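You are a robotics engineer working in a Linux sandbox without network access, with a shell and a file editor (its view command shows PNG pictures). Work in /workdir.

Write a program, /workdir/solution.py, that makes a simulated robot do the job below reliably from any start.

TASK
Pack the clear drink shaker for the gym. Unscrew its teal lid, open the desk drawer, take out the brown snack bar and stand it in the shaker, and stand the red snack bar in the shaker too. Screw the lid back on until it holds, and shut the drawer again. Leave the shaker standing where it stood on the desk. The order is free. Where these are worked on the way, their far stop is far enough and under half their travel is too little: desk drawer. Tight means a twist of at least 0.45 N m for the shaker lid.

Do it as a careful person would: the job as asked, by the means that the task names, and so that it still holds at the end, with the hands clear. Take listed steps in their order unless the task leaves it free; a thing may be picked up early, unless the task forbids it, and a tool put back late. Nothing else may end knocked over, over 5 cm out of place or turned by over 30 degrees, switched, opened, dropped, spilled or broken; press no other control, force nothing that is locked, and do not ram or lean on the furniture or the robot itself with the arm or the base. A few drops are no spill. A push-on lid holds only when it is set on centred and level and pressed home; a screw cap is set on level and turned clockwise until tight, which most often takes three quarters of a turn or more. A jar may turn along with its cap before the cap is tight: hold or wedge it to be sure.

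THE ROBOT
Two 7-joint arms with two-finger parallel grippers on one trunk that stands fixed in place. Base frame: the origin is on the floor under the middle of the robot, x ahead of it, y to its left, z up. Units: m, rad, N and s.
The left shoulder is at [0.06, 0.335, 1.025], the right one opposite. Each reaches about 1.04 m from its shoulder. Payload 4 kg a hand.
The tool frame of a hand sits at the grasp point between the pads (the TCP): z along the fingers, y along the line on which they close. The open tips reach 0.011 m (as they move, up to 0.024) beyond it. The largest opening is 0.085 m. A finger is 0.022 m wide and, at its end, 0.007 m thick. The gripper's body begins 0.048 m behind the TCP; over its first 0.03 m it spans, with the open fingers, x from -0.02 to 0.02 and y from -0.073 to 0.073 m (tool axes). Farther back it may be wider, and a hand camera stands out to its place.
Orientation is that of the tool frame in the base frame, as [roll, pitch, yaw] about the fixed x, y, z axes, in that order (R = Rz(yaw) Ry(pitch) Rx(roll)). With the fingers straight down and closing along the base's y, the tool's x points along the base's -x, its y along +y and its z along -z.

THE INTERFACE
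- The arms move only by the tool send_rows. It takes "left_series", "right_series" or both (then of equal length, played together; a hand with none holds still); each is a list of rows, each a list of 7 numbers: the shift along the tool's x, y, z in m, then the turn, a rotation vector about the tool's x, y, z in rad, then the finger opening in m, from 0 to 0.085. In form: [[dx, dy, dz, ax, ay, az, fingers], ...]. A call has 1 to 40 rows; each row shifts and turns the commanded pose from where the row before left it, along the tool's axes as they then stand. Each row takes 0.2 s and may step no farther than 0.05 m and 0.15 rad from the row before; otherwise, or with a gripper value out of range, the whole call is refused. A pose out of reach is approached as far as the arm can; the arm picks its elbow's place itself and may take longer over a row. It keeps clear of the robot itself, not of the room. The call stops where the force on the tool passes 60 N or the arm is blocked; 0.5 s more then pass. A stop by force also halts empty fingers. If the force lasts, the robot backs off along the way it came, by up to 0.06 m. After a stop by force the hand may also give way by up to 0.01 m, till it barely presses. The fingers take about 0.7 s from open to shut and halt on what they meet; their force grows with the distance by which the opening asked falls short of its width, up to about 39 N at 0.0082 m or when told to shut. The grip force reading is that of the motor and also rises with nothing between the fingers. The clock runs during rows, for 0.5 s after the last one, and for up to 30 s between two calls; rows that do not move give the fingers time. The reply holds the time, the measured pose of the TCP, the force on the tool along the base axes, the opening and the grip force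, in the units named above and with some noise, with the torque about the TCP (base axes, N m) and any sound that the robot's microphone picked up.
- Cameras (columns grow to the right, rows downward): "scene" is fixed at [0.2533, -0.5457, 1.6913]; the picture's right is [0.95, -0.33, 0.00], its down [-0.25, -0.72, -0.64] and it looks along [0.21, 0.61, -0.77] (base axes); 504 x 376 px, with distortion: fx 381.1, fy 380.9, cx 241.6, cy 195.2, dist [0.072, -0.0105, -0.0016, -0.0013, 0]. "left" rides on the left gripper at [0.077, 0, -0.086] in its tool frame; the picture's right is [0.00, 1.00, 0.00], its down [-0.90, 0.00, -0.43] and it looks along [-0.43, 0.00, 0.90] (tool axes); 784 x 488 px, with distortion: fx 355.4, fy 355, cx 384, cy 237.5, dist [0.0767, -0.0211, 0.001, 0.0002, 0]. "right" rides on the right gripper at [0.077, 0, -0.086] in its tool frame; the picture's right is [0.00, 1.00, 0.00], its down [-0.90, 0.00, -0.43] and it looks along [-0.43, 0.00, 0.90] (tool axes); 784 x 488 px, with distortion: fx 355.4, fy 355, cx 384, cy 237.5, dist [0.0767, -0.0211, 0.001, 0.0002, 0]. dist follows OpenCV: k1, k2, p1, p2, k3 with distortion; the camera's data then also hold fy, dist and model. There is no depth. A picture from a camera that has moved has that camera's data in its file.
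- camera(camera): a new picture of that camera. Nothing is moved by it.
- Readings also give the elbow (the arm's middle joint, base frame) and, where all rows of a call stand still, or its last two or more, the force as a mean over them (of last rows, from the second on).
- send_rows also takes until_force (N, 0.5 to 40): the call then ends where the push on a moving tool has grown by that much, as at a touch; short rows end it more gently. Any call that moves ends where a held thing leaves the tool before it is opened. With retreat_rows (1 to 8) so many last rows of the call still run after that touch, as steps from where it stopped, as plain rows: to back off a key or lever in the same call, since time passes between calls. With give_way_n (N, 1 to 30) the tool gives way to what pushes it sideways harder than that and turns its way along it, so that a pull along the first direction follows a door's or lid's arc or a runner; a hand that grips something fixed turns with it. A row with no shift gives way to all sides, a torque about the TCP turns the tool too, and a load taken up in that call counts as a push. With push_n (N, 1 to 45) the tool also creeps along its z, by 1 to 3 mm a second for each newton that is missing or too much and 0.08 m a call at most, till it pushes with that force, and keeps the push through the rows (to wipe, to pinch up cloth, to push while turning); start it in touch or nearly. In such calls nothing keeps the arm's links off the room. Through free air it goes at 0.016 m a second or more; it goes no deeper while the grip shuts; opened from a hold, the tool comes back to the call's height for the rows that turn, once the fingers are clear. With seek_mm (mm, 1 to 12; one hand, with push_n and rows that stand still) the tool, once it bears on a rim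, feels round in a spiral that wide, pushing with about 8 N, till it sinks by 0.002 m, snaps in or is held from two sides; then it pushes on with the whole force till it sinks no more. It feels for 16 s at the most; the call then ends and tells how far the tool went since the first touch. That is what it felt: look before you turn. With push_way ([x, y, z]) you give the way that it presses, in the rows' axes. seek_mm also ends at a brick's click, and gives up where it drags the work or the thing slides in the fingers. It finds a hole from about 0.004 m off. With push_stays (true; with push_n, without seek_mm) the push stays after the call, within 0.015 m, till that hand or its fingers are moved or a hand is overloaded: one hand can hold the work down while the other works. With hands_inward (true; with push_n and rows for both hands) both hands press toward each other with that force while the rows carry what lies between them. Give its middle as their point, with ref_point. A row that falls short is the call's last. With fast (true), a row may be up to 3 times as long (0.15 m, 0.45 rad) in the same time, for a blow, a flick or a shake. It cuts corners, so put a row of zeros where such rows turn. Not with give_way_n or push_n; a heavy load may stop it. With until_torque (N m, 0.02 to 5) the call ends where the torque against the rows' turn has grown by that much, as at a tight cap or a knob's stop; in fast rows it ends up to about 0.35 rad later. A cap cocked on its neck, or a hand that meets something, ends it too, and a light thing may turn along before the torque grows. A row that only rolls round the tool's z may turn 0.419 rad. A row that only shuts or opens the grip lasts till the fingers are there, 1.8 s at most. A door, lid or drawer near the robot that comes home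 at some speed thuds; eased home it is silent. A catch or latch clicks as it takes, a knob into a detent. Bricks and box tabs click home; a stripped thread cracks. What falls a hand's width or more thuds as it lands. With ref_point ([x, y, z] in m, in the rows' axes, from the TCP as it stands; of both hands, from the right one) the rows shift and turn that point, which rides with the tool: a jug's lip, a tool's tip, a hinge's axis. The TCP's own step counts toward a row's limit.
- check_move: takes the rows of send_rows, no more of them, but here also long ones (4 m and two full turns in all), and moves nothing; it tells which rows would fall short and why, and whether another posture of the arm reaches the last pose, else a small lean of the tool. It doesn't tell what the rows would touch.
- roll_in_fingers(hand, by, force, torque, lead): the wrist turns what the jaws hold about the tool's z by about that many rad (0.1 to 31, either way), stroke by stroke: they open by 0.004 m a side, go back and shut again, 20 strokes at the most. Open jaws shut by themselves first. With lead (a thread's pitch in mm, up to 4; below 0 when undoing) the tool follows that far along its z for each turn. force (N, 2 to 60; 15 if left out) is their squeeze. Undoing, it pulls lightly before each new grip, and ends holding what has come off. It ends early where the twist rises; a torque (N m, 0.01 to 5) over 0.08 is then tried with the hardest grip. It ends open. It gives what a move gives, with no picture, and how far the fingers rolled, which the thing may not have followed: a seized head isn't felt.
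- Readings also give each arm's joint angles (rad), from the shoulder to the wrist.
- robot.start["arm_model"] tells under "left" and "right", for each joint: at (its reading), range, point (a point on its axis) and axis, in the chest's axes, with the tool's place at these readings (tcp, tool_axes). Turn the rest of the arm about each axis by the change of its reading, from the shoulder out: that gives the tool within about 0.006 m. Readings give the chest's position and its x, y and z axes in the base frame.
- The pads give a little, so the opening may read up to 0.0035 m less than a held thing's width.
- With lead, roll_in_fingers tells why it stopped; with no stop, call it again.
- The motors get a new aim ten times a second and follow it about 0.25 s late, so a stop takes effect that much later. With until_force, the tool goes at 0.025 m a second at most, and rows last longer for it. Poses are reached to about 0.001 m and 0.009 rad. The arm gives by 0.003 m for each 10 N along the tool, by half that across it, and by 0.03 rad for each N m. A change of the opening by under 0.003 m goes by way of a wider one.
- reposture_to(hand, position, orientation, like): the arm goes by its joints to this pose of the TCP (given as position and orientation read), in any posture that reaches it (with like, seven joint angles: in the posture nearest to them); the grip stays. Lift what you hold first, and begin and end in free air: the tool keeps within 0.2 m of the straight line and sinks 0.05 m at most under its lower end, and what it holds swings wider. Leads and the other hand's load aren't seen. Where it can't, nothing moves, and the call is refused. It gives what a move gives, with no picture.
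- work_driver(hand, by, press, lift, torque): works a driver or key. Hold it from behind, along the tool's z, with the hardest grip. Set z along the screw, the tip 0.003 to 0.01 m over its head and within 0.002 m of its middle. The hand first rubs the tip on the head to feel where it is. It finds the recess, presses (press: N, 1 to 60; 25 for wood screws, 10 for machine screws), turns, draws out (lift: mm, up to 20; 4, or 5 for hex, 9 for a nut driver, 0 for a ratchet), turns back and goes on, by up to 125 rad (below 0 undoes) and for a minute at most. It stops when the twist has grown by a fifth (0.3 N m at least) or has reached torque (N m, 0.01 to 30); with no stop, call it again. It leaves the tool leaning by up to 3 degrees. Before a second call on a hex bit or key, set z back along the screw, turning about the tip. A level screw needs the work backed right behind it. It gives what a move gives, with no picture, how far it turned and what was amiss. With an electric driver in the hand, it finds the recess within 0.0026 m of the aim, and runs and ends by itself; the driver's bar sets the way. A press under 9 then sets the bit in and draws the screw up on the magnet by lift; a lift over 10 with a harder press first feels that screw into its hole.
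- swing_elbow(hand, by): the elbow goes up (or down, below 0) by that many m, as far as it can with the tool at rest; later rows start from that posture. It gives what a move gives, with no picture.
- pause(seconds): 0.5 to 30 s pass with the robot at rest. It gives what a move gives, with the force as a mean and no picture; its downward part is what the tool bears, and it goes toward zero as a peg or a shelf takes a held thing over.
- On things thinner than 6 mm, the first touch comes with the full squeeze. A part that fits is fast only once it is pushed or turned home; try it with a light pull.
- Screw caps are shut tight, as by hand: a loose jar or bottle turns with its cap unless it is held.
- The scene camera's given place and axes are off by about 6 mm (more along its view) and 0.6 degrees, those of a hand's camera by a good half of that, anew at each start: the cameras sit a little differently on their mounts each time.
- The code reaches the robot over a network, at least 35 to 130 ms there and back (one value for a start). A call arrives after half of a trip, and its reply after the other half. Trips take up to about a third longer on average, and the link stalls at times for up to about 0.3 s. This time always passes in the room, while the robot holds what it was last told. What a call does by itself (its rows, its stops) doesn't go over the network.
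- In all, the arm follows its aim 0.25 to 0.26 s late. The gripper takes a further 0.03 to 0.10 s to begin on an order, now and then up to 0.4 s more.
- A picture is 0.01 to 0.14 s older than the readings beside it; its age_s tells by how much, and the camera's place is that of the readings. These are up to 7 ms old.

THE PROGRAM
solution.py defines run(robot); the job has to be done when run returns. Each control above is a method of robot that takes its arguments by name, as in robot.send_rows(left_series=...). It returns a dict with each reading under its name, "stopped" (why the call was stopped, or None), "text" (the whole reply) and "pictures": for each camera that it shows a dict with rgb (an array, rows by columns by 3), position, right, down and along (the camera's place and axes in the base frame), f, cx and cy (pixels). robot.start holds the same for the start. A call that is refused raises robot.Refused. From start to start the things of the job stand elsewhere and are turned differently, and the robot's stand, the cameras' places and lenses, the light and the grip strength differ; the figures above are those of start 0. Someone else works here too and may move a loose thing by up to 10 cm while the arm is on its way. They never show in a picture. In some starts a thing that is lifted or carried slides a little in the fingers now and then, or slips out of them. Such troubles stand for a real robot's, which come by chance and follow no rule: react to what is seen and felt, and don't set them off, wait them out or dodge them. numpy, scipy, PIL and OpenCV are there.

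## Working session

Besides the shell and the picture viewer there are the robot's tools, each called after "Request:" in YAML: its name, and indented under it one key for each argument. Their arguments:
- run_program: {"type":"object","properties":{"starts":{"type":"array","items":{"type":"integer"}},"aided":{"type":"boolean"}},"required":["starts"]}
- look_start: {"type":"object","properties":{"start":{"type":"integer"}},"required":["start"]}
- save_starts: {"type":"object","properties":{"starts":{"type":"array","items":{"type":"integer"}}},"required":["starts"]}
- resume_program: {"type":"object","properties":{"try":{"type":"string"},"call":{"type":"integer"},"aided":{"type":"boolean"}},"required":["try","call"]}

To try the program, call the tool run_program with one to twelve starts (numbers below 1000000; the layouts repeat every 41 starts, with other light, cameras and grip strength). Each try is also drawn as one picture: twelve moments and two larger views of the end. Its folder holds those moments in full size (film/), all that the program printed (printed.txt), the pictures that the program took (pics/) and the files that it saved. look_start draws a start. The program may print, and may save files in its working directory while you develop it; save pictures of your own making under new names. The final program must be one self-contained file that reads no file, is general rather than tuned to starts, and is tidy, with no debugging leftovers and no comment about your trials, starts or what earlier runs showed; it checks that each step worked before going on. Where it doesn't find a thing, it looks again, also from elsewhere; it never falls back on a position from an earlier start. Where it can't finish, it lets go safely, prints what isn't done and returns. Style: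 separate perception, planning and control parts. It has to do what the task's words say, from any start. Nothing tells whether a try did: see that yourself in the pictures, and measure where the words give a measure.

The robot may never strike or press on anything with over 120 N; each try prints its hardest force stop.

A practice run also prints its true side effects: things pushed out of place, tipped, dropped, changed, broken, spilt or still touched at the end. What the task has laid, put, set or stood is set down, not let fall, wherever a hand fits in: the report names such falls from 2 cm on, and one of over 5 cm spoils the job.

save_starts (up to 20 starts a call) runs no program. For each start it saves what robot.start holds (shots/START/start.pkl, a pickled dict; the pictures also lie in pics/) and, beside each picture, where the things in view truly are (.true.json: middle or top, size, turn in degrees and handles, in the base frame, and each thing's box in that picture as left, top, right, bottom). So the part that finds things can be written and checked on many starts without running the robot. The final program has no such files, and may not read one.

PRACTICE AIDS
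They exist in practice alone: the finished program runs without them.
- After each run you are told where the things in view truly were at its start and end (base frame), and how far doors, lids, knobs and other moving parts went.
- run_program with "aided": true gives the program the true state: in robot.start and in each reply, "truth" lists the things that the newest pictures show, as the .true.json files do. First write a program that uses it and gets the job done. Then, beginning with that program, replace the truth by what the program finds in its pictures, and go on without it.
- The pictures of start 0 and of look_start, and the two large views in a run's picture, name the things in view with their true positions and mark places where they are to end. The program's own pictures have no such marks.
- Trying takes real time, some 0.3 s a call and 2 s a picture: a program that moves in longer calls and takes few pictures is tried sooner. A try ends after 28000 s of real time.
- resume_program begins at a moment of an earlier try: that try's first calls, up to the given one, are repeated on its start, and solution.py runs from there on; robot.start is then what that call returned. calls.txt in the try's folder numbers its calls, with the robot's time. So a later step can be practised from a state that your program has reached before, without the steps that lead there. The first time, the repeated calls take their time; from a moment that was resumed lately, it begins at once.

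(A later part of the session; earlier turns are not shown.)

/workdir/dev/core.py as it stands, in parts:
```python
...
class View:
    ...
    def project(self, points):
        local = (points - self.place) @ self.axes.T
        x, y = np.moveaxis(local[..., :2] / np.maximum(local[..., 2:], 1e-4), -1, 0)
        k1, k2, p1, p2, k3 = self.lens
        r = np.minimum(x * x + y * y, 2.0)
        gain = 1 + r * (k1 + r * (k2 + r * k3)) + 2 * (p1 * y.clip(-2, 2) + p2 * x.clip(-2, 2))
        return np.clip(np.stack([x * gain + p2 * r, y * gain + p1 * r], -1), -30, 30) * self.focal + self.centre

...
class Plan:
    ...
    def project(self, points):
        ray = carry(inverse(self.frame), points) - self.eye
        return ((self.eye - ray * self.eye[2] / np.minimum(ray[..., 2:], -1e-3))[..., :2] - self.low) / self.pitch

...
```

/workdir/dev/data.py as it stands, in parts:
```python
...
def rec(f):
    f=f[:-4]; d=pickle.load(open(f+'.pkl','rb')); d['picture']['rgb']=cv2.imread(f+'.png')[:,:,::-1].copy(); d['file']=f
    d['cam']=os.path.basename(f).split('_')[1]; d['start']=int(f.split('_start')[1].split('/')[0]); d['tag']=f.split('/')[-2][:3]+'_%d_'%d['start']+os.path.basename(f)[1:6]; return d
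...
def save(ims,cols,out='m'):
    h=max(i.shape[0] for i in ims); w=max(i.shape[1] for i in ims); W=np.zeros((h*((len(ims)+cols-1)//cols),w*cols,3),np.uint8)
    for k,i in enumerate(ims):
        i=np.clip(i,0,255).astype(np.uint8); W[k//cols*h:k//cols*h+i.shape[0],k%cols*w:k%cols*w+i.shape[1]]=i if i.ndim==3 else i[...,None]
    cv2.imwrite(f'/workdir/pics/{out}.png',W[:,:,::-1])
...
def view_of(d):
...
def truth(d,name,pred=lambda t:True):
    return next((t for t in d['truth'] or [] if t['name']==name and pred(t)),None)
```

```bash
cd /workdir && sed -n 381,702p src/e_job.py
```

```text
        self.grip_lid(arm, grip)
        arm.hold("lid", lid, placed(pose([0, 0, LID_HEIGHT / 2]), lid_balls()))
        if arm.feel(lifted, step=0.004, until_force=8):
            arm.fingers(WIDE)
            arm.glide(backed(arm.command, 0.06))
            raise Trouble("the lid is still caught on the neck")
        self.capped = False

    def uncap(self):
        if not self.capped:
            return
        holder = self.take_shaker(self.arms)
        worker = holder.other
        worker.fingers(WIDE)
        route = self.present(holder, (0.0,), self.twisting_routes, np.zeros(6), finger_balls(WIDE))
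        self.unscrew(worker, route)
        worker.glide(backed(worker.command, 0.06))
        self.lift_lid(worker, holder.tool @ holder.held @ pose([0, 0, LID_TOP - LID_HEIGHT + 0.003]))
        self.let_go()

    def take_lid(self):
        """Lift the lid off the desk with an arm whose partner reaches the shaker."""
        for _ in range(4):
            arms = [arm for arm in self.arms if self.shaker_plan([arm.other])]
            grips = list(itertools.product(deg(np.arange(-90, 136, 15)), deg([0, 30, 48, 62]), (0, np.pi)))
            routes = [[backed(grip, 0.07), grip, shifted(grip, 0.04 * UP)] for grip in (lid_grip(self.lid, *g) for g in grips)]
            choice = arms and best_route(arms, routes, [tilt for _, tilt, _ in grips], WIDE, ("lid",), 0.002)
            if not choice:
                raise Trouble("no hand reaches the lid")
            arm, number, posture = choice
            self.park(arm.other)
            arm.fingers(WIDE)
            arm.travel(posture)
            seen, shift = self.close_in(arm, self.lid, routes[number][:2], ignore=("lid",),
                                        find=lambda views, near: self.eyes.lid(views, self.room, near))
            if seen is None:
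                seen = self.search_desk(lambda views: self.eyes.lid(views, self.room))
            if seen is None:
                raise Trouble("the lid is not to be seen")
            self.note_lid(seen)
            if shift is not None:
                self.grip_lid(arm, shift @ routes[number][1])
                seen = shifted(seen, -carry(inverse(arm.tool), seen[:3, 3])[1] * arm.tool[:3, 1])
                arm.hold("lid", seen, placed(pose([0, 0, LID_HEIGHT / 2]), lid_balls()))
                arm.glide(shifted(arm.command, 0.04 * UP), step=0.008)
                return arm
        raise Trouble("the lid could not be gripped")

    def seat_lid(self, arm, above, seated):
        """Lower the lid on to the neck, feeling for it where the lid bears on the rim."""
        down = unit(seated[:3, 3] - above[:3, 3])
        arm.glide(above)
        arm.feel(shifted(seated, 0.01 * down), step=0.003, until_force=4)
        if (seated[:3, 3] - arm.tool[:3, 3]) @ down > 0.005:
            way = (arm.tool[:3, :3].T @ down).tolist()
            arm.send([[0.0] * 7] * 2, push_n=8, seek_mm=6, push_way=way)
            arm.command = arm.tool
        return (seated[:3, 3] - arm.tool[:3, 3]) @ down < 0.005

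    def screw_tight(self, arm, route):
        """Turn the lid clockwise, stroke by stroke, till the twist says it is tight."""
        def twist():
            return -arm.read("wrist_torque") @ arm.tool[:3, 2]

        _, start, middle, end = route
        for stroke in range(6):
            self.grip_lid(arm, start)
            sunk = np.linalg.norm(arm.command[:3, 3] - start[:3, 3])
            stopped = arm.feel(middle, end @ spin(z=-0.3), step=0.02, angle=0.14, push_n=5, until_torque=0.35)
            for _ in range(14 if stopped else 0):
                if twist() > TIGHT:
                    break
                arm.feel(arm.command @ spin(z=0.03), angle=0.015)
            tight = twist() > TIGHT
            arm.fingers(WIDE)
            if tight:
                arm.glide(backed(arm.command, 0.06))
                return
            arm.glide(middle, start, angle=0.14)
        arm.glide(backed(arm.command, 0.06))
        raise Trouble("the lid does not get tight")

    def put_lid_on(self):
        """Seat the lid on the neck; gives the arm that then holds the shaker."""
        worker = self.take_lid()
        self.park(worker)
        holder = self.take_shaker([worker.other])

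        def routes(shaker):
            grips = [shaker @ pose([0, 0, LID_TOP - LID_HEIGHT + 0.003]) @ spin(z=angle) @ inverse(worker.held)
                     for angle in deg(np.arange(0, 360, 45))]
            return [[shifted(grip, 0.04 * shaker[:3, 2]), grip, backed(grip, 0.06)] for grip in grips]

        route = self.present(holder, (0.0,), routes, np.zeros(8), finger_balls(WIDE))
        if not self.seat_lid(worker, *route[:2]):
            worker.glide(route[0])
            raise Trouble("the lid does not find the neck")
        worker.fingers(WIDE)
        self.capped = True
        worker.glide(backed(worker.command, 0.06))
        self.park(worker)
        return holder

    def cap(self):
        holder = self.take_shaker(self.arms) if self.capped else self.put_lid_on()
        worker = holder.other
        worker.fingers(WIDE)
        route = self.present(holder, (0.0,), self.twisting_routes, np.zeros(6), finger_balls(WIDE))
        worker.glide(route[0])
        self.screw_tight(worker, route)
        self.park(worker)
        self.return_shaker(holder)

    # ---------------------------------------------------------------- bars

    def take_bar(self, name):
        """Lift a bar by a grip across its width."""
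        self.locate_bar(name)
        for _ in range(7):
            bar = self.bars[name]
            in_drawer = bar[2, 3] < DRAWER_RIM
            surface = DRAWER_FLOOR if in_drawer else DESK_TOP
            self.park(*self.arms)
            for skews, opening in (((0,), 0.058), ((18, -18, 34, -34), 0.08)):
                grips = bar_grips(bar, surface, skews)
                routes = [[backed(grip, 0.13 if in_drawer else 0.08), backed(grip, 0.06), grip] for _, grip, _ in grips]
                choice = best_route(self.arms, routes, [price for *_, price in grips], opening, (name,), 0.003)
                if choice:
                    break
            else:
                self.drag_bar(name, surface)
                self.locate_bar(name)
                continue
            arm, number, posture = choice
            arm.fingers(opening)
            arm.travel(posture)
            seen, shift = self.close_in(arm, grips[number][0], routes[number][1:], ignore=(name,),
                                        find=lambda views, near: self.eyes.bar(views, self.room, name, surface, near))
            if shift is not None:
                self.note_bar(name, seen)
                blocked = arm.feel(shift @ routes[number][-1], until_force=6)
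                if not blocked and BAR_THICK - 0.004 < arm.fingers(0) < BAR_WIDTH + 0.003:
                    self.lift_bar(arm, name, seen, in_drawer)
                    return arm
                arm.fingers(opening)
                seen = None
            arm.glide(backed(arm.command, 0.06))
            if seen is None:
                self.locate_bar(name)
            else:
                self.note_bar(name, seen)
        raise Trouble(f"the {name} could not be gripped")

    def lift_bar(self, arm, name, bar, in_drawer):
        """Note how the closing fingers have centred and turned the bar, and lift it clear."""
        across = arm.tool[:3, 1] * np.sign(arm.tool[:3, 1] @ bar[:3, 1])
        pads = carry(arm.tool, [0, 0, 0.014])
        along = np.cross(across, UP)
        middle = pads + ((bar[:3, 3] - pads) @ bar[:3, 0]) * along
        frame = pose([*middle[:2], bar[2, 3]], np.column_stack([along, across, np.cross(along, across)]))
        if arm.width < (BAR_THICK + BAR_WIDTH) / 2:
            frame = shifted(frame @ spin(x=np.pi / 2), (BAR_WIDTH - BAR_THICK) / 2 * UP)
        arm.hold(name, frame, bar_balls())
        arm.glide(shifted(backed(arm.command, 0.02), 0.006 * UP), step=0.008)
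        outward, back = -self.room.desk[:3, 0], -arm.command[:3, 2]
        for _ in range(8):
            if placed(arm.tool, arm.load)[:, 2].min() > DESK_TOP + 0.05:
                break
            self.withdraw(arm, 0.04 * UP, 0.04 * back, 0.03 * outward, 0.02 * UP + 0.02 * outward, 0.015 * UP)

    def drag_bar(self, name, surface):
        """Draw a bar that no grip reaches toward the robot, under the shut fingertips."""
        routes, prices = drag_routes(self.bars[name], surface, -self.room.desk[:3, 0])
        choice = best_route(self.arms, routes, prices, 0.0, (name,), -0.002)
        if choice is None:
            raise Trouble(f"no hand reaches the {name}")
        arm, number, posture = choice
        before, above, touch, end, after = routes[number]
        arm.fingers(0)
        arm.travel(posture)
        arm.glide(before, backed(above, 0.03))
        if not arm.feel(above, until_force=4):
            arm.feel(shifted(touch, -0.008 * UP), step=0.003, until_force=3)
            arm.feel(shifted(arm.command, end[:3, 3] - touch[:3, 3]), step=0.004, push_n=5,
                     push_way=(arm.command[:3, :3].T @ -UP).tolist())
            arm.glide(shifted(arm.command, 0.006 * UP))
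        arm.glide(backed(arm.command, 0.05))
        self.withdraw(arm, -0.05 * arm.command[:3, 2])

    def hand_over(self, giver):
        """The other hand takes the bar end-on by the thin fin at its free end."""
        taker, name = giver.other, giver.thing
        take = inverse(fin_grip(BAR_FIN))[:3, :3]
        bars = [pose([x, y, 0.95], aim(-taker.side * azimuth, tilt, roll) @ take)
                for x, y, azimuth, tilt, roll in itertools.product(
                    (0.6, 0.76), (0.0,), deg([20, 45, 70, 95]), deg([45, 70, 90]), deg(np.arange(0, 360, 45)))]
        held = giver.held if giver.width > 0.012 else giver.held @ spin(z=np.pi)
        prices = [3 * over_desk(self.room.desk, bar[:3, 3]) for bar in bars]
        costs, postures, _ = giver.planner.rank([[bar @ inverse(held), backed(bar @ inverse(held), 0.06)] for bar in bars],
                                                prices, giver.joints, giver.extra(), taker.balls())

        def routes(k):
            grips = [bars[k] @ fin_grip(0.032) @ spin(z=flip) for flip in (0, np.pi)]
            return [[backed(grip, 0.075), grip] for grip in grips]

        number, route, posture = best_meeting(giver, costs, postures, routes, np.zeros(2), finger_balls(0.06))
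        giver.travel(postures[number])
        taker.fingers(0.06)
        taker.travel(posture)
        bar = giver.tool @ held
        shift = bar @ inverse(bars[number])
        taker.glide(shift @ route[0])
        taker.feel(shift @ route[1], until_force=6)
        thick = False
        for _ in range(9):
            width = taker.fingers(0)
            if thick and 0.0015 < width < 0.006:
                break
            thick = thick or width >= 0.006
            taker.fingers(0.035)
            taker.feel(backed(taker.command, 0.005 if width >= 0.006 else -0.008), until_force=6)
        else:
            taker.glide(shift @ route[0])
            raise Trouble(f"the {taker.hand} hand did not get hold of the {name}")
        taker.hold(name, taker.tool @ inverse(fin_grip(BAR_FIN)), bar_balls())
        giver.fingers(0.06)
        giver.glide(backed(giver.command, 0.06), step=0.01)
        return taker

    def pack(self, name):
        """Stand a bar in the shaker."""
        if name in self.packed:
            return
        worker = self.hand_over(self.take_bar(name))
        if worker is self.tipper or not self.shaker_plan([worker.other]):
            self.park(worker.other)
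            worker = self.hand_over(worker)
        self.park(worker.other, worker)
        holder = self.take_shaker([worker.other])
        height = 0.011 if self.packed else -0.006
        route = self.present(holder, (TIP,), lambda shaker: [slide_in(shaker, height, flip) for flip in (1, -1)],
                             np.zeros(2), finger_balls(0))
        worker.glide(route[0])
        if not worker.feel(route[1], until_force=6):
            worker.feel(route[2], until_force=12)
        if np.linalg.norm(worker.tool[:3, 3] - route[-1][:3, 3]) > 0.02:
            worker.glide(route[0], step=0.01)
            raise Trouble(f"the {name} does not go into the shaker")
        worker.fingers(0.011)
        worker.glide(backed(worker.command, 0.08), step=0.008)
        self.packed.append(name)
        self.tipper = holder
        self.park(worker)
        self.return_shaker(holder)

    # ---------------------------------------------------------------- the whole

    def put_down(self, arm):
        """Lay the lid or a bar on a free place of the desk."""
        name = arm.thing
        leans = [(0.0, 0.0)] if name == "lid" else itertools.product((0.0, 0.45, -0.45), (0.0, np.pi))
        frames, prices = [], []
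        for (spot, price), (pitch, flip), slant in itertools.product(zip(*self.free_spots()), leans, deg([0, 40, -40])):
            height = 0.0 if name == "lid" else max(BAR_THICK, BAR_LENGTH * abs(np.sin(pitch))) / 2
            lying = spin(y=pitch) @ spin(x=flip)
            yaw = heading(spot - arm.chain.shoulder) - heading((lying @ inverse(arm.held))[:3, 2]) + slant
            frames.append(pose(spot + height * UP) @ spin(z=yaw) @ lying)
            prices.append(price + 4 * abs(pitch))
        routes = [[shifted(down, 0.05 * UP), down, backed(down, 0.05)] for down in np.array(frames) @ inverse(arm.held)]
        choice = best_route([arm], routes, prices, arm.width, margin=0.002)
        if choice is None:
            raise Trouble(f"there is no place to lay the {name}")
        _, number, posture = choice
        arm.travel(posture)
        arm.feel(shifted(routes[number][1], -0.01 * UP), step=0.004, until_force=3)
        place = (arm.tool @ arm.held)[:2, 3]
        arm.fingers(min(WIDE, arm.width + 0.02))
        if name == "lid":
            self.note_lid(pose([*place, DESK_TOP]))
        else:
            self.note_bar(name, frames[number])
        arm.glide(backed(arm.command, 0.05), step=0.01)

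    def let_go(self):
        """Put down whatever is held, and park the arms."""
        for arm in self.arms:
            if arm.thing is None and arm.opening == 0 and arm.width > 0.0015:
                arm.fingers(min(WIDE, arm.width + 0.02))
                self.withdraw(arm, -0.05 * arm.command[:3, 2])
        for arm in self.arms:
            if arm.thing == "shaker":
                self.park(arm.other)
                self.return_shaker(arm)
        for arm in self.arms:
            if arm.thing is not None:
                self.park(arm.other)
                self.put_down(arm)
        self.park(*self.arms)

    def attempt(self, step, *arguments):
        for _ in range(3):
            try:
                step(*arguments)
                return True
            except Trouble as trouble:
                print(f"Trouble: {trouble}.")
            try:
                self.let_go()
            except Trouble as trouble:
                print(f"Trouble in letting go: {trouble}.")
        return False

    def run(self):
        steps = [("find the things", self.survey), ("open the drawer", self.open_drawer), ("unscrew the lid", self.uncap),
                 ("pack the red bar", self.pack, "red bar"), ("pack the brown bar", self.pack, "brown bar"),
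                 ("screw the lid on", self.cap), ("shut the drawer", self.shut_drawer), ("clear the hands", self.let_go)]
        undone = [words for words, *step in steps if not self.attempt(*step)]
        print("Not done: " + ", ".join(undone) + "." if undone else "All done.")


def run(robot):
    Job(robot).run()
```

```bash
cd /workdir && cat dev/hook.py dev/stub.py dev/data.py dev/tsh.py dev/tbar.py dev/tdesk.py dev/sm dev/mont.py dev/rv.py; ls runs | tr '\n' ' '
```

```text
import pickle, time, builtins, sys, traceback
_log=open('log.txt','a')
def print(*a,**k): builtins.print(*a,file=_log,flush=True)
np.set_printoptions(precision=4, suppress=True, linewidth=200)
LAST={'truth':None,'n':0,'t':time.process_time()}
TNAME={'red bar':'snack bar','brown bar':'snack bar','shaker':'drink shaker','lid':'shaker lid'}
def where(n=2):
    names=[f.name for f in traceback.extract_stack()[:-n] if hasattr(Job,f.name) and f.name not in('run','attempt','view','__init__')]
    return '/'.join(names[-2:])
def mm(v): return '('+' '.join('%.1f'%(1000*x) for x in np.ravel(v))+')'
_call=Arm.call
def call(self,name,**k):
    LAST['n']+=1; dt=time.process_time()-LAST['t']
    if dt>6: print('   cpu %.0f s'%dt,where())
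    real=getattr(self.robot,name)
    class R:
        Refused=self.robot.Refused
    def spy(**kk):
        r=real(**kk); LAST['truth']=r.get('truth'); LAST['reply']=r; return r
    rb=self.robot; self.robot=R; setattr(R,name,spy)
    try: r=_call(self,name,**k)
    except Trouble as t:
        if 'like' in k:
            q=self.joints+np.linspace(0,1,9)[:,None]*(np.array(k['like'])-self.joints); c,r=arm_balls(self.chain,q,np.empty((0,4))); tips=self.chain.frames(q)[0][:,:3,3]
            print('   !! from',self.hand,self.joints.round(2),'to',np.round(k['like'],2),'other %.3f'%(ball_distance(c,self.other.balls(bare=True))-r).min(),'room %.3f'%(self.room.distance(c)-r).min(),'z',tips[[0,4,8],2].round(2),'xy',tips[8,:2].round(2))
        print(LAST['n'],'!!',where(),t,'|',(LAST['reply'].get('stopped') or '')[:150]); raise
    finally: self.robot=rb; LAST['t']=time.process_time()
    h=self.hand; snd=[x for x in r['text'].split('\n') if x.lower().startswith(('sound','heard','micro'))]
    rows=k.get(h+'_series'); still=rows and not np.any(np.array(rows)[:,:6])
    F=np.linalg.norm(self.read('force'))
    if r['stopped'] or snd or F>12 or (still and rows[0][6]==0) or VERBOSE and name!='camera' or 'until_torque' in k:
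        print(LAST['n'],h[0],where(),mm(self.tool[:3,3]),'F',self.read('force'),'Mz %.2f'%(self.read('wrist_torque')@self.tool[:3,2]),'w %.1f'%(1000*self.width),(r['stopped'] or '').replace('stopped in row','row').replace('the force on the tool','F').replace(' hand)',')').split(' changed by')[0][:70],*snd)
    for a in (self,self.other):
        if a.thing and LAST['truth']:
            mid=(a.tool@a.held)@np.array([0,0,{'shaker':.084,'lid':.01}.get(a.thing,0),1])
            c=[t for t in LAST['truth'] if t['name']==TNAME[a.thing]]
            if c:
                t=min(c,key=lambda t:np.linalg.norm(t['centre']-mid[:3])); e=a.tool[:3,:3].T@(t['centre']-mid[:3]); key=(a.hand,a.thing,a.held.tobytes())
                if np.linalg.norm(e)<.08 and (key not in LAST or np.linalg.norm(LAST[key]-e)>.0025):
                    print(LAST['n'],'  ','SLID' if key in LAST else 'held',a.hand[0],a.thing,mm(e),'tilt',t['tilt'],where(),'F',a.read('force'),a.other.read('force')); LAST[key]=e
    seen=LAST.setdefault('seen',{}); busy={TNAME[a.thing] for a in (self,self.other) if a.thing}
    if 'drink shaker' in busy: busy|={'shaker lid','snack bar'}
    for t in LAST['truth'] or []:
        nm=t['name']
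        if nm=='snack bar':
            if abs(t['centre'][2]-.79)>.008: continue
        elif nm not in('drink shaker','shaker lid') or nm=='shaker lid' and t['centre'][2]>.82: continue
        if nm in busy: seen.pop(nm,None); continue
        if nm in seen and np.linalg.norm(np.subtract(t['centre'],seen[nm][0]))>.004: print(LAST['n'],'   MOVED',nm,mm(np.subtract(t['centre'],seen[nm][0])),'since',seen[nm][1],h[0],name,where(),'hand at %.2f'%np.linalg.norm(self.tool[:3,3]-t['centre']))
        seen[nm]=(t['centre'],LAST['n'])
    for nm in busy: seen.pop(nm,None)
    return r
Arm.call=call
_picture=Arm.picture
def picture(self,camera=None):
    p=_picture(self,camera); f='v%03d_%s_%s'%(LAST['n'],camera or self.hand,where().replace('/','-'))
    cv2.imwrite(f+'.png',p['rgb'][:,:,::-1])
    j=LAST['job']
    pickle.dump(dict(picture={k:v for k,v in p.items() if k!='rgb'},truth=LAST['truth'],tool=self.tool,width=self.width,other=self.other.balls(),own=self.balls(),thing=self.thing,held=self.held,
        other_tool=self.other.tool,other_thing=self.other.thing,other_held=self.other.held,desk=j.room.desk,pulled=j.room.pulled,capped=j.capped,packed=list(j.packed)),open(f+'.pkl','wb'))
    return p
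Arm.picture=picture
_attempt=Job.attempt
def attempt(self,step,*a):
    LAST['job']=self
    if step.__name__=='uncap':
        self.view_from(carry(self.room.desk,[-.15,-.05,DRAWER_FLOOR]),(28,34),(.33,.4)); Di=inverse(self.room.desk)
        print('DRAWER',round(self.room.pulled,3),[(t['name'],(carry(Di,t['centre'])[:2]+[self.room.pulled,0]).round(3).tolist(),round(t['yaw']-np.degrees(heading(self.room.desk[:3,0])))) for t in LAST['truth'] if t['centre'][2]<.7 and 'yaw' in t])
    pass; print('==',step.__name__,*a,'call',LAST['n'],'t',self.arms[0].readings['clock'])
    ok=_attempt(self,step,*a)
    if not ok and STOP: raise SystemExit
    return ok
Job.attempt=attempt
VERBOSE=False; STOP=True
_run=run
def run(robot):
    try: _run(robot)
    except SystemExit: pass
    except Exception: print(traceback.format_exc())

class TView:
    def __init__(s,truth): s.truth=truth
def tget(views,name,pred=lambda t:True):
    for v in views:
        for t in v.truth or []:
            if t['name']==name and pred(t): return t
class TrueEyes:
    def __init__(s,pics): pass
    def view(s,name,picture,*a,**k): return TView(LAST['truth'])
    def desk(s,views):
        d=tget(views,'desk drawer'); return pose([*d['centre'][:2],0],turn([0,0,heading(-np.array(d['axis']))]))
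    def shaker(s,views,room,capped,near=None):
        t=tget(views,'drink shaker'); return t and pose([*t['centre'][:2],.78])
    def lid(s,views,room,near=None):
        t=tget(views,'shaker lid'); return t and pose([*t['centre'][:2],.78])
    def bar(s,views,room,name,surface,near=None):
        t=tget(views,TNAME[name],lambda t:abs(t['centre'][2]-surface-.01)<.025 and t['size'][0]>.1)
        if t is None: return None
        y=deg(t['yaw'])
        if near is not None: y=heading(near[:3,0])+wrap(y-heading(near[:3,0]),np.pi)
        return pose([*t['centre'][:2],surface+.0105],turn([0,0,y]))
Eyes=TrueEyes
import sys,pickle,glob,json,time,os; sys.path.insert(0,'/workdir/dev')
from core import *
np.set_printoptions(precision=4, suppress=True, linewidth=200)
def rec(f):
    f=f[:-4]; d=pickle.load(open(f+'.pkl','rb')); d['picture']['rgb']=cv2.imread(f+'.png')[:,:,::-1].copy(); d['file']=f
    d['cam']=os.path.basename(f).split('_')[1]; d['start']=int(f.split('_start')[1].split('/')[0]); d['tag']=f.split('/')[-2][:3]+'_%d_'%d['start']+os.path.basename(f)[1:6]; return d
def files(pat,runs='0[1-9]*'): return sorted(glob.glob(f'/workdir/runs/{runs}_start*/v*{pat}.png'))
def start_of(k): return pickle.load(open(f'/workdir/shots/{k}/start.pkl','rb'))
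def tool_of(r,h): return pose(r[h+'_position'],Rotation.from_euler('xyz',r[h+'_orientation']).as_matrix())
def save(ims,cols,out='m'):
    h=max(i.shape[0] for i in ims); w=max(i.shape[1] for i in ims); W=np.zeros((h*((len(ims)+cols-1)//cols),w*cols,3),np.uint8)
    for k,i in enumerate(ims):
        i=np.clip(i,0,255).astype(np.uint8); W[k//cols*h:k//cols*h+i.shape[0],k%cols*w:k%cols*w+i.shape[1]]=i if i.ndim==3 else i[...,None]
    cv2.imwrite(f'/workdir/pics/{out}.png',W[:,:,::-1])
_eyes={}
def view_of(d):
    if d['cam']=='scene': return View(d['picture'])
    key=(d['start'],d['cam'])
    if key not in _eyes:
        cache=f'/workdir/dev/cache/{key[0]}_{key[1]}.pkl'; e=Eye()
        if os.path.exists(cache): e.offset,e.match=pickle.load(open(cache,'rb'))
        else:
            for f in sorted(glob.glob(os.path.dirname(d['file'])+f'/v*_{d["cam"]}_*.png'))[:3]:
                x=rec(f); e.view(x['picture'],x['tool'],x['width'])
            os.makedirs('/workdir/dev/cache',exist_ok=True); pickle.dump((e.offset,e.match),open(cache,'wb'))
        e.calibrate=lambda *a:None; _eyes[key]=e
    return _eyes[key].view(d['picture'],d['tool'],d['width'])
def truth(d,name,pred=lambda t:True):
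    return next((t for t in d['truth'] or [] if t['name']==name and pred(t)),None)
from data import *
from wire import desk_of
mode=sys.argv[1]; runs=sys.argv[2] if len(sys.argv)>2 else '0[1-9]*'; R=[]; rng=np.random.default_rng(0); t0=time.time()
for f in files('take_lid-close_in' if mode=='lid' else 'take_shaker*',runs):
    d=rec(f)
    if d['cam']=='scene' or 'overview' in f: continue
    t=truth(d,'shaker lid' if mode=='lid' else 'drink shaker')
    if not t: continue
    v=view_of(d); v.hide_balls(d['other']); F=pose([*t['centre'][:2],.78]); F=F@spin(z=heading(F[:3,3]-v.place)); dist=np.linalg.norm((v.place-F[:3,3])[:2]); D=desk_of(d['start']%41)
    near=shifted(F,[*rng.uniform(-.06,.06,2),0])
    if mode=='lid': G=find_lid([v],D,near); info=LOG['lid']
    elif mode=='hand':
        if dist>.11: continue
        G,c=held_shaker(v,F@pose([0,0,.075])@pose([rng.uniform(-.003,.003),0,rng.uniform(-.012,.012)])@spin(y=rng.uniform(-.07,.07))@pose([0,0,-.075])); info=LOG['held']
    else:
        if dist<.11: continue
        G=find_shaker([v],D,d['capped'],near); info=LOG['shaker'][:2]
    E=np.full((4,4),np.nan) if G is None else inverse(F)@G
    e=[*(1000*carry(E,[0,0,.15*(mode=='hand')])-[0,0,150*(mode=='hand')]),np.degrees(E[0,2])]; R.append([dist,d['capped'],*info,*e])
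    if not (np.abs(e)<(3.5,2,2,2)).all() or mode=='hand' and c!=d['capped']: print(d['tag'],np.round(R[-1],2))
R=np.array(R); print('%.2f s each'%((time.time()-t0)/len(R)))
for lo,hi in((0,.11),(.11,.2),(.2,.5)):
    for c in (0,1):
        m=R[(R[:,0]>lo)&(R[:,0]<hi)&(R[:,1]==c)]
        if len(m): print(lo,c,len(m),'min',m[:,2:4].min(0).round(2),'max',m[:,2:4].max(0).round(2),'median',np.nanmedian(m[:,2:],0).round(2),'sd',np.nanstd(m[:,4:],0).round(2))
from data import *
from wire import desk_of
def room_of(d):
    room=Room(); room.desk=desk_of(d['start']%41); room.pulled=d['pulled']; ts=truth(d,'drink shaker'); tl=truth(d,'shaker lid')
    if ts: room.things['shaker']=placed(pose([*ts['centre'][:2],.78]),shaker_balls())
    if tl and tl['centre'][2]<.8: room.things['lid']=placed(pose(tl['centre']),lid_balls())
    return room
if __name__=='__main__':
  name,pat=sys.argv[1:3]; runs=sys.argv[3] if len(sys.argv)>3 else '0[1-9]*'; sf=.78 if name!='brown' else .646; name=name.replace('desk',''); rows=[]; ims=[]
  for f in files(pat,runs):
    d=rec(f)
    if d['cam']=='scene' or sf<.7 and d['pulled']<.1: continue
    t=truth(d,'snack bar',lambda t:abs(t['centre'][2]-sf-.01)<.01); v=view_of(d); v.hide_balls(d['other']); room=room_of(d)
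    if t and sf>.7 and (name=='brown')!=('red bar' in d['packed']): continue
    T=t and pose(t['centre'],turn([0,0,deg(t['yaw'])])); near=T if 'close_in' in f else None
    if 'close_in' in f and (t is None or np.linalg.norm(T[:3,3]-d['tool'][:3,3])>.13): continue
    b=find_bar([v],room,name+' bar',sf,near); o=LOG['bar']; p=surface_plan(v,room,sf,near); vis=0
    if t: c=p.covered(carry(T,BAR_BODY)); vis=(c*p.clear).sum()/max(1,c.sum())
    o=[x for x in o if (x[3]<.2)==(name=='red')]; good=[x for x in o if t and np.linalg.norm(x[1][:3,3]-T[:3,3])<.07]; bad=[x for x in o if not any(x is g for g in good)]
    g=max(good,key=lambda x:x[0],default=None); w=max(bad,key=lambda x:x[0],default=None)
    E=inverse(T)@g[1] if g else None
    r=[vis,g[0] if g else 0,g[2] if g else 0,g[3] if g else 0,*(E[:2,3]*1000 if g else(0,0)),np.degrees(wrap(heading(E[:3,0]),np.pi)) if g else 0,w[0] if w else 0,w[2] if w else 0,w[3] if w else 0]; rows.append(r)
    lim=(8,4,5) if near is not None else (25,20,20)
    if vis>.7 and (r[1]<1.4 or (np.abs(r[4:7])>lim).any()) or r[7]>1.1:
        print(d['tag'],np.round(r,2)); im=(p.rgb*(.5+.5*p.clear[...,None])).astype(np.uint8).copy()
        for x in o: cv2.polylines(im,[cv2.convexHull(p.project(carry(x[1],BAR_BODY)).astype(np.int32))],True,(0,255,255),1)
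        rel=(red_relief if name=='red' else dark_relief)(p); ims.append(np.hstack([im,np.dstack([rel*220]*3)]))
  r=np.array(rows); m=r[r[:,0]>.7]; print(len(r),len(m),'score',np.percentile(m[:,1],[0,10,50]).round(2),'hue',np.percentile(m[:,3],[0,50,100]).round(2),'err sd',m[:,4:7].std(0).round(1),'false',np.percentile(r[:,7],[50,90,100]).round(2))
  if ims: save(ims[:12],3 if len(ims)>4 else 2)
from data import *
from wire import desk_of
for run in sorted(glob.glob('/workdir/runs/%s_start*'%sys.argv[1])):
    ds=[rec(f) for f in sorted(glob.glob(run+'/v*.png'))[:3]]; vs=[view_of(d) for d in ds if d['cam']!='scene']; k=ds[0]['start']; t=time.time()
    D=find_desk(vs); T=desk_of(k%41)
    if D is None: print(k,'none',LOG['desk']); continue
    E=inverse(T)@D; s=find_shaker(vs,D,True); ts=next(x for x in(truth(d,'drink shaker') for d in ds) if x)
    room=Room(); room.desk=D
    if s is not None: room.things['shaker']=placed(s,shaker_balls())
    b=find_bar(vs,room,'red bar',.78); tb=next(x for x in(truth(d,'snack bar') for d in ds) if x)
    print(k,'desk %.2f'%LOG['desk'],(E[:2,3]*1000).round(),np.degrees(heading(E[:3,0])).round(1),'| shaker',np.round(LOG['shaker'][:2],2),None if s is None else (1000*(s[:2,3]-ts['centre'][:2])).round(),
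      '| bar',None if b is None else ((1000*(b[:2,3]-tb['centre'][:2])).round().tolist(),round(np.degrees(wrap(heading(b[:3,0])-deg(tb['yaw']),np.pi)))),[(round(float(o[0]),2),round(float(o[3]),2)) for o in LOG['bar']],'%.1fs'%(time.time()-t))
#!/bin/bash
# summary of the logs of one run number
for d in /workdir/runs/$1_start*; do echo "## $(basename $d)"; grep -E "^(Trouble|Not done|All done|Traceback|[A-Za-z]*Error|  File|DRAWER)|SLID|!!|cpu|sound|Sound|MOVED|ERR" $d/log.txt | cut -c1-${2:-190}; done
import sys
from PIL import Image
out=sys.argv[1]; cols=int(sys.argv[2]); sc=float(sys.argv[3]); ims=[Image.open(f).convert('RGB') for f in sys.argv[4:]]
ims=[i.resize((int(i.width*sc),int(i.height*sc))) for i in ims]
w=max(i.width for i in ims);h=max(i.height for i in ims)
W=Image.new('RGB',(w*cols,h*((len(ims)+cols-1)//cols)))
for k,i in enumerate(ims): W.paste(i,((k%cols)*w,(k//cols)*h))
W.save(out)
from data import *
def teal(v):
    r,g,b=np.moveaxis(v.rgb,-1,0); return np.clip((g-r)/(g+r+20)+.25,0,.5)*2
def torus(R,r,h): return np.vstack([ring(R+r*np.cos(a),h+r*np.sin(a),48) for a in np.arange(8)*np.pi/4])
ims=[]
for n,z in (('139',5),('141',3),('144',1.4),('048',5)):
    d=rec(glob.glob(f'/workdir/runs/018_start4/v{n}*.png')[0]); v=view_of(d); t=truth(d,'drink shaker'); F=pose([*t['centre'][:2],.78+.143]); e=Edges.silhouette(v,F,torus(.0385,.0012,0)); px=v.project(carry(F,e.points))
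    c=px.mean(0); M=np.array([[z,0,350-z*c[0]],[0,z,110-z*c[1]]]); 
    for im in (d['picture']['rgb'],np.dstack([teal(v)*255]*3).astype(np.uint8)):
        im=cv2.warpAffine(im,M,(700,220),flags=cv2.INTER_CUBIC)
        for p,nn in zip(px*z+M[:,2],e.normals): cv2.line(im,tuple(p.round().astype(int)),tuple((p+6*nn).round().astype(int)),(0,0,255),1); im[int(round(p[1])),int(round(p[0]))]=(255,0,0)
        ims.append(im)
save(ims,2)
002_start1 004_start0 005_start0 006_start0 007_start0 008_start0 009_start0 009_start1 009_start10 009_start13 009_start14 009_start20 009_start3 009_start9 010_start0 011_start0 012_start0 013_start0 014_start0 015_start0 016_start0 017_start0 017_start18 017_start20 017_start5 018_start1 018_start11 018_start12 018_start15 018_start16 018_start17 018_start2 018_start20 018_start4 018_start6 018_start7 018_start8 019_start1 020_start16 020_start17 020_start20 020_start7 021_start17 022_start42 022_start44 022_start50 022_start51 022_start53 022_start54 022_start55 022_start61 022_start62 022_start71 022_start78 022_start80 
```

```bash
cd /workdir && ./build stub && ls runs/018_start4/*.png | xargs -n1 basename | tr '\n' ' '; cat dev/wire.py | head -30; cd dev; python mont.py ../pics/m.png 2 0.8 $(ls ../runs/018_start4/v*take_shaker*.png | head -6)
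```

```text
film.png v005_scene_survey-overview.png v006_left_survey-overview.png v007_right_survey-overview.png v008_scene_search_desk-overview.png v009_left_search_desk-overview.png v010_right_search_desk-overview.png v011_scene_search_desk-overview.png v012_left_search_desk-overview.png v013_right_search_desk-overview.png v042_right_view_from.png v048_right_take_shaker-close_in.png v050_right_take_shaker-close_in.png v053_right_uncap-take_shaker.png v101_scene_search_desk-overview.png v102_left_search_desk-overview.png v103_right_search_desk-overview.png v108_left_take_bar-close_in.png v139_left_take_shaker-close_in.png v141_left_take_shaker-close_in.png v144_left_pack-take_shaker.png v171_right_search_drawer-view_from.png v181_right_take_bar-close_in.png v238_left_take_shaker-close_in.png v240_left_take_shaker-close_in.png v243_left_pack-take_shaker.png v269_right_take_lid-close_in.png v282_left_take_shaker-close_in.png v284_left_take_shaker-close_in.png v287_left_put_lid_on-take_shaker.png from base import *
def desk_of(s):
    for c in ['scene','left','right']:
        for t in json.load(open(f'/workdir/shots/{s}/pics/000_{c}.true.json'))['things']:
            if t['name']=='desk drawer':
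                u=-np.array(t['axis']); u=unit(u); return pose([*t['centre'][:2],0],np.column_stack([u,np.cross(UP,u),UP]))
def draw(im,c,P,col,sc=1):
    P=np.array(P,float); P=np.vstack([np.linspace(a,b,8) for a,b in zip(P,np.roll(P,-1,0))])
    ok=(P-c.p)@c.R[2]>0.45*np.linalg.norm(P-c.p,axis=1); uv=(c.proj(P)+.5)*sc
    for i in range(len(P)-1):
        if ok[i] and ok[i+1]: cv2.line(im,tuple(uv[i].astype(int)),tuple(uv[i+1].astype(int)),col,1)
def circ(x,y,z,r): a=np.linspace(0,2*np.pi,20,endpoint=False); return np.c_[x+r*np.cos(a),y+r*np.sin(a),z+0*a]
def rect(x0,x1,y0,y1,z): return np.array([[x0,y0,z],[x1,y0,z],[x1,y1,z],[x0,y1,z]])
def tf(T,P): return np.asarray(P)@T[:3,:3].T+T[:3,3]
if __name__=='__main__':
  ims=[]
  for s in [3,5,9,10,12,17]:
    c=shot(s,'scene'); D=desk_of(s); im=cv2.resize(c.rgb,None,fx=1.3,fy=1.3); G=(0,255,0);B=(0,255,255)
    for P in [rect(-.1,.12,-.45,.45,.74),circ(-.05,0,.74,.03),circ(-.05,0,1.1,.03),circ(0,0,0,.2),circ(0,0,.4,.07)]: draw(im,c,P,G,1.3)
    for P in [circ(.25,-.51,.78,.08),circ(.25,-.51,.92,.11),circ(.25,-.51,1.2,.2),circ(.25,-.51,1.45,.15),rect(-.155,.43,-.47,.38,.78),rect(-.15,-.15,-.3,.3,.70),rect(-.15,-.15,-.3,.3,.62)]: draw(im,c,tf(D,P),B,1.3)
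    ims.append(im)
  cv2.imwrite('../pics/m.png',np.vstack([np.hstack(ims[:3]),np.hstack(ims[3:])])[:,:,::-1])
```

View /workdir/pics/m.png

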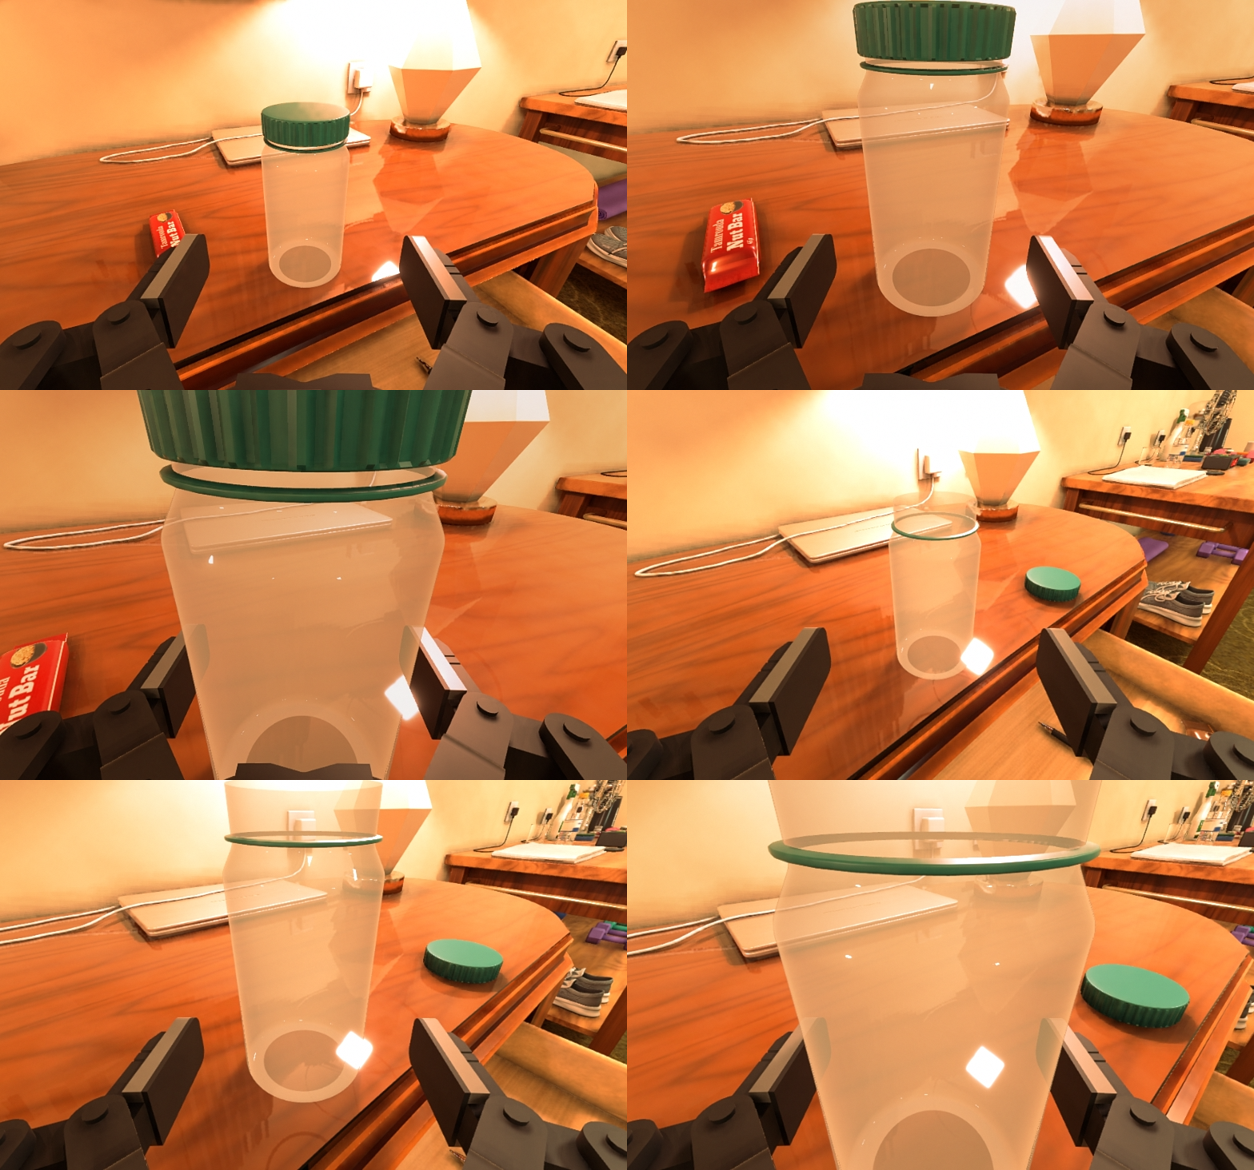

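```bash
cd /workdir/dev && cat > e6.py <<'E'
from data import *
ims=[]
for run in sorted(glob.glob('/workdir/runs/022_start*')):
    for f in sorted(glob.glob(run+'/v*.png'))[:3]:
        d=rec(f); t=truth(d,'drink shaker')
        if d['cam']=='scene' or not t: continue
        v=view_of(d); c=v.project(np.array([*t['centre'][:2],.93])); z=3; M=np.array([[z,0,75-z*c[0]],[0,z,75-z*c[1]]])
        ims.append(cv2.warpAffine(d['picture']['rgb'],M,(150,170),flags=cv2.INTER_CUBIC))
save(ims,8)
E
python e6.py
```

```text
(no output)
```

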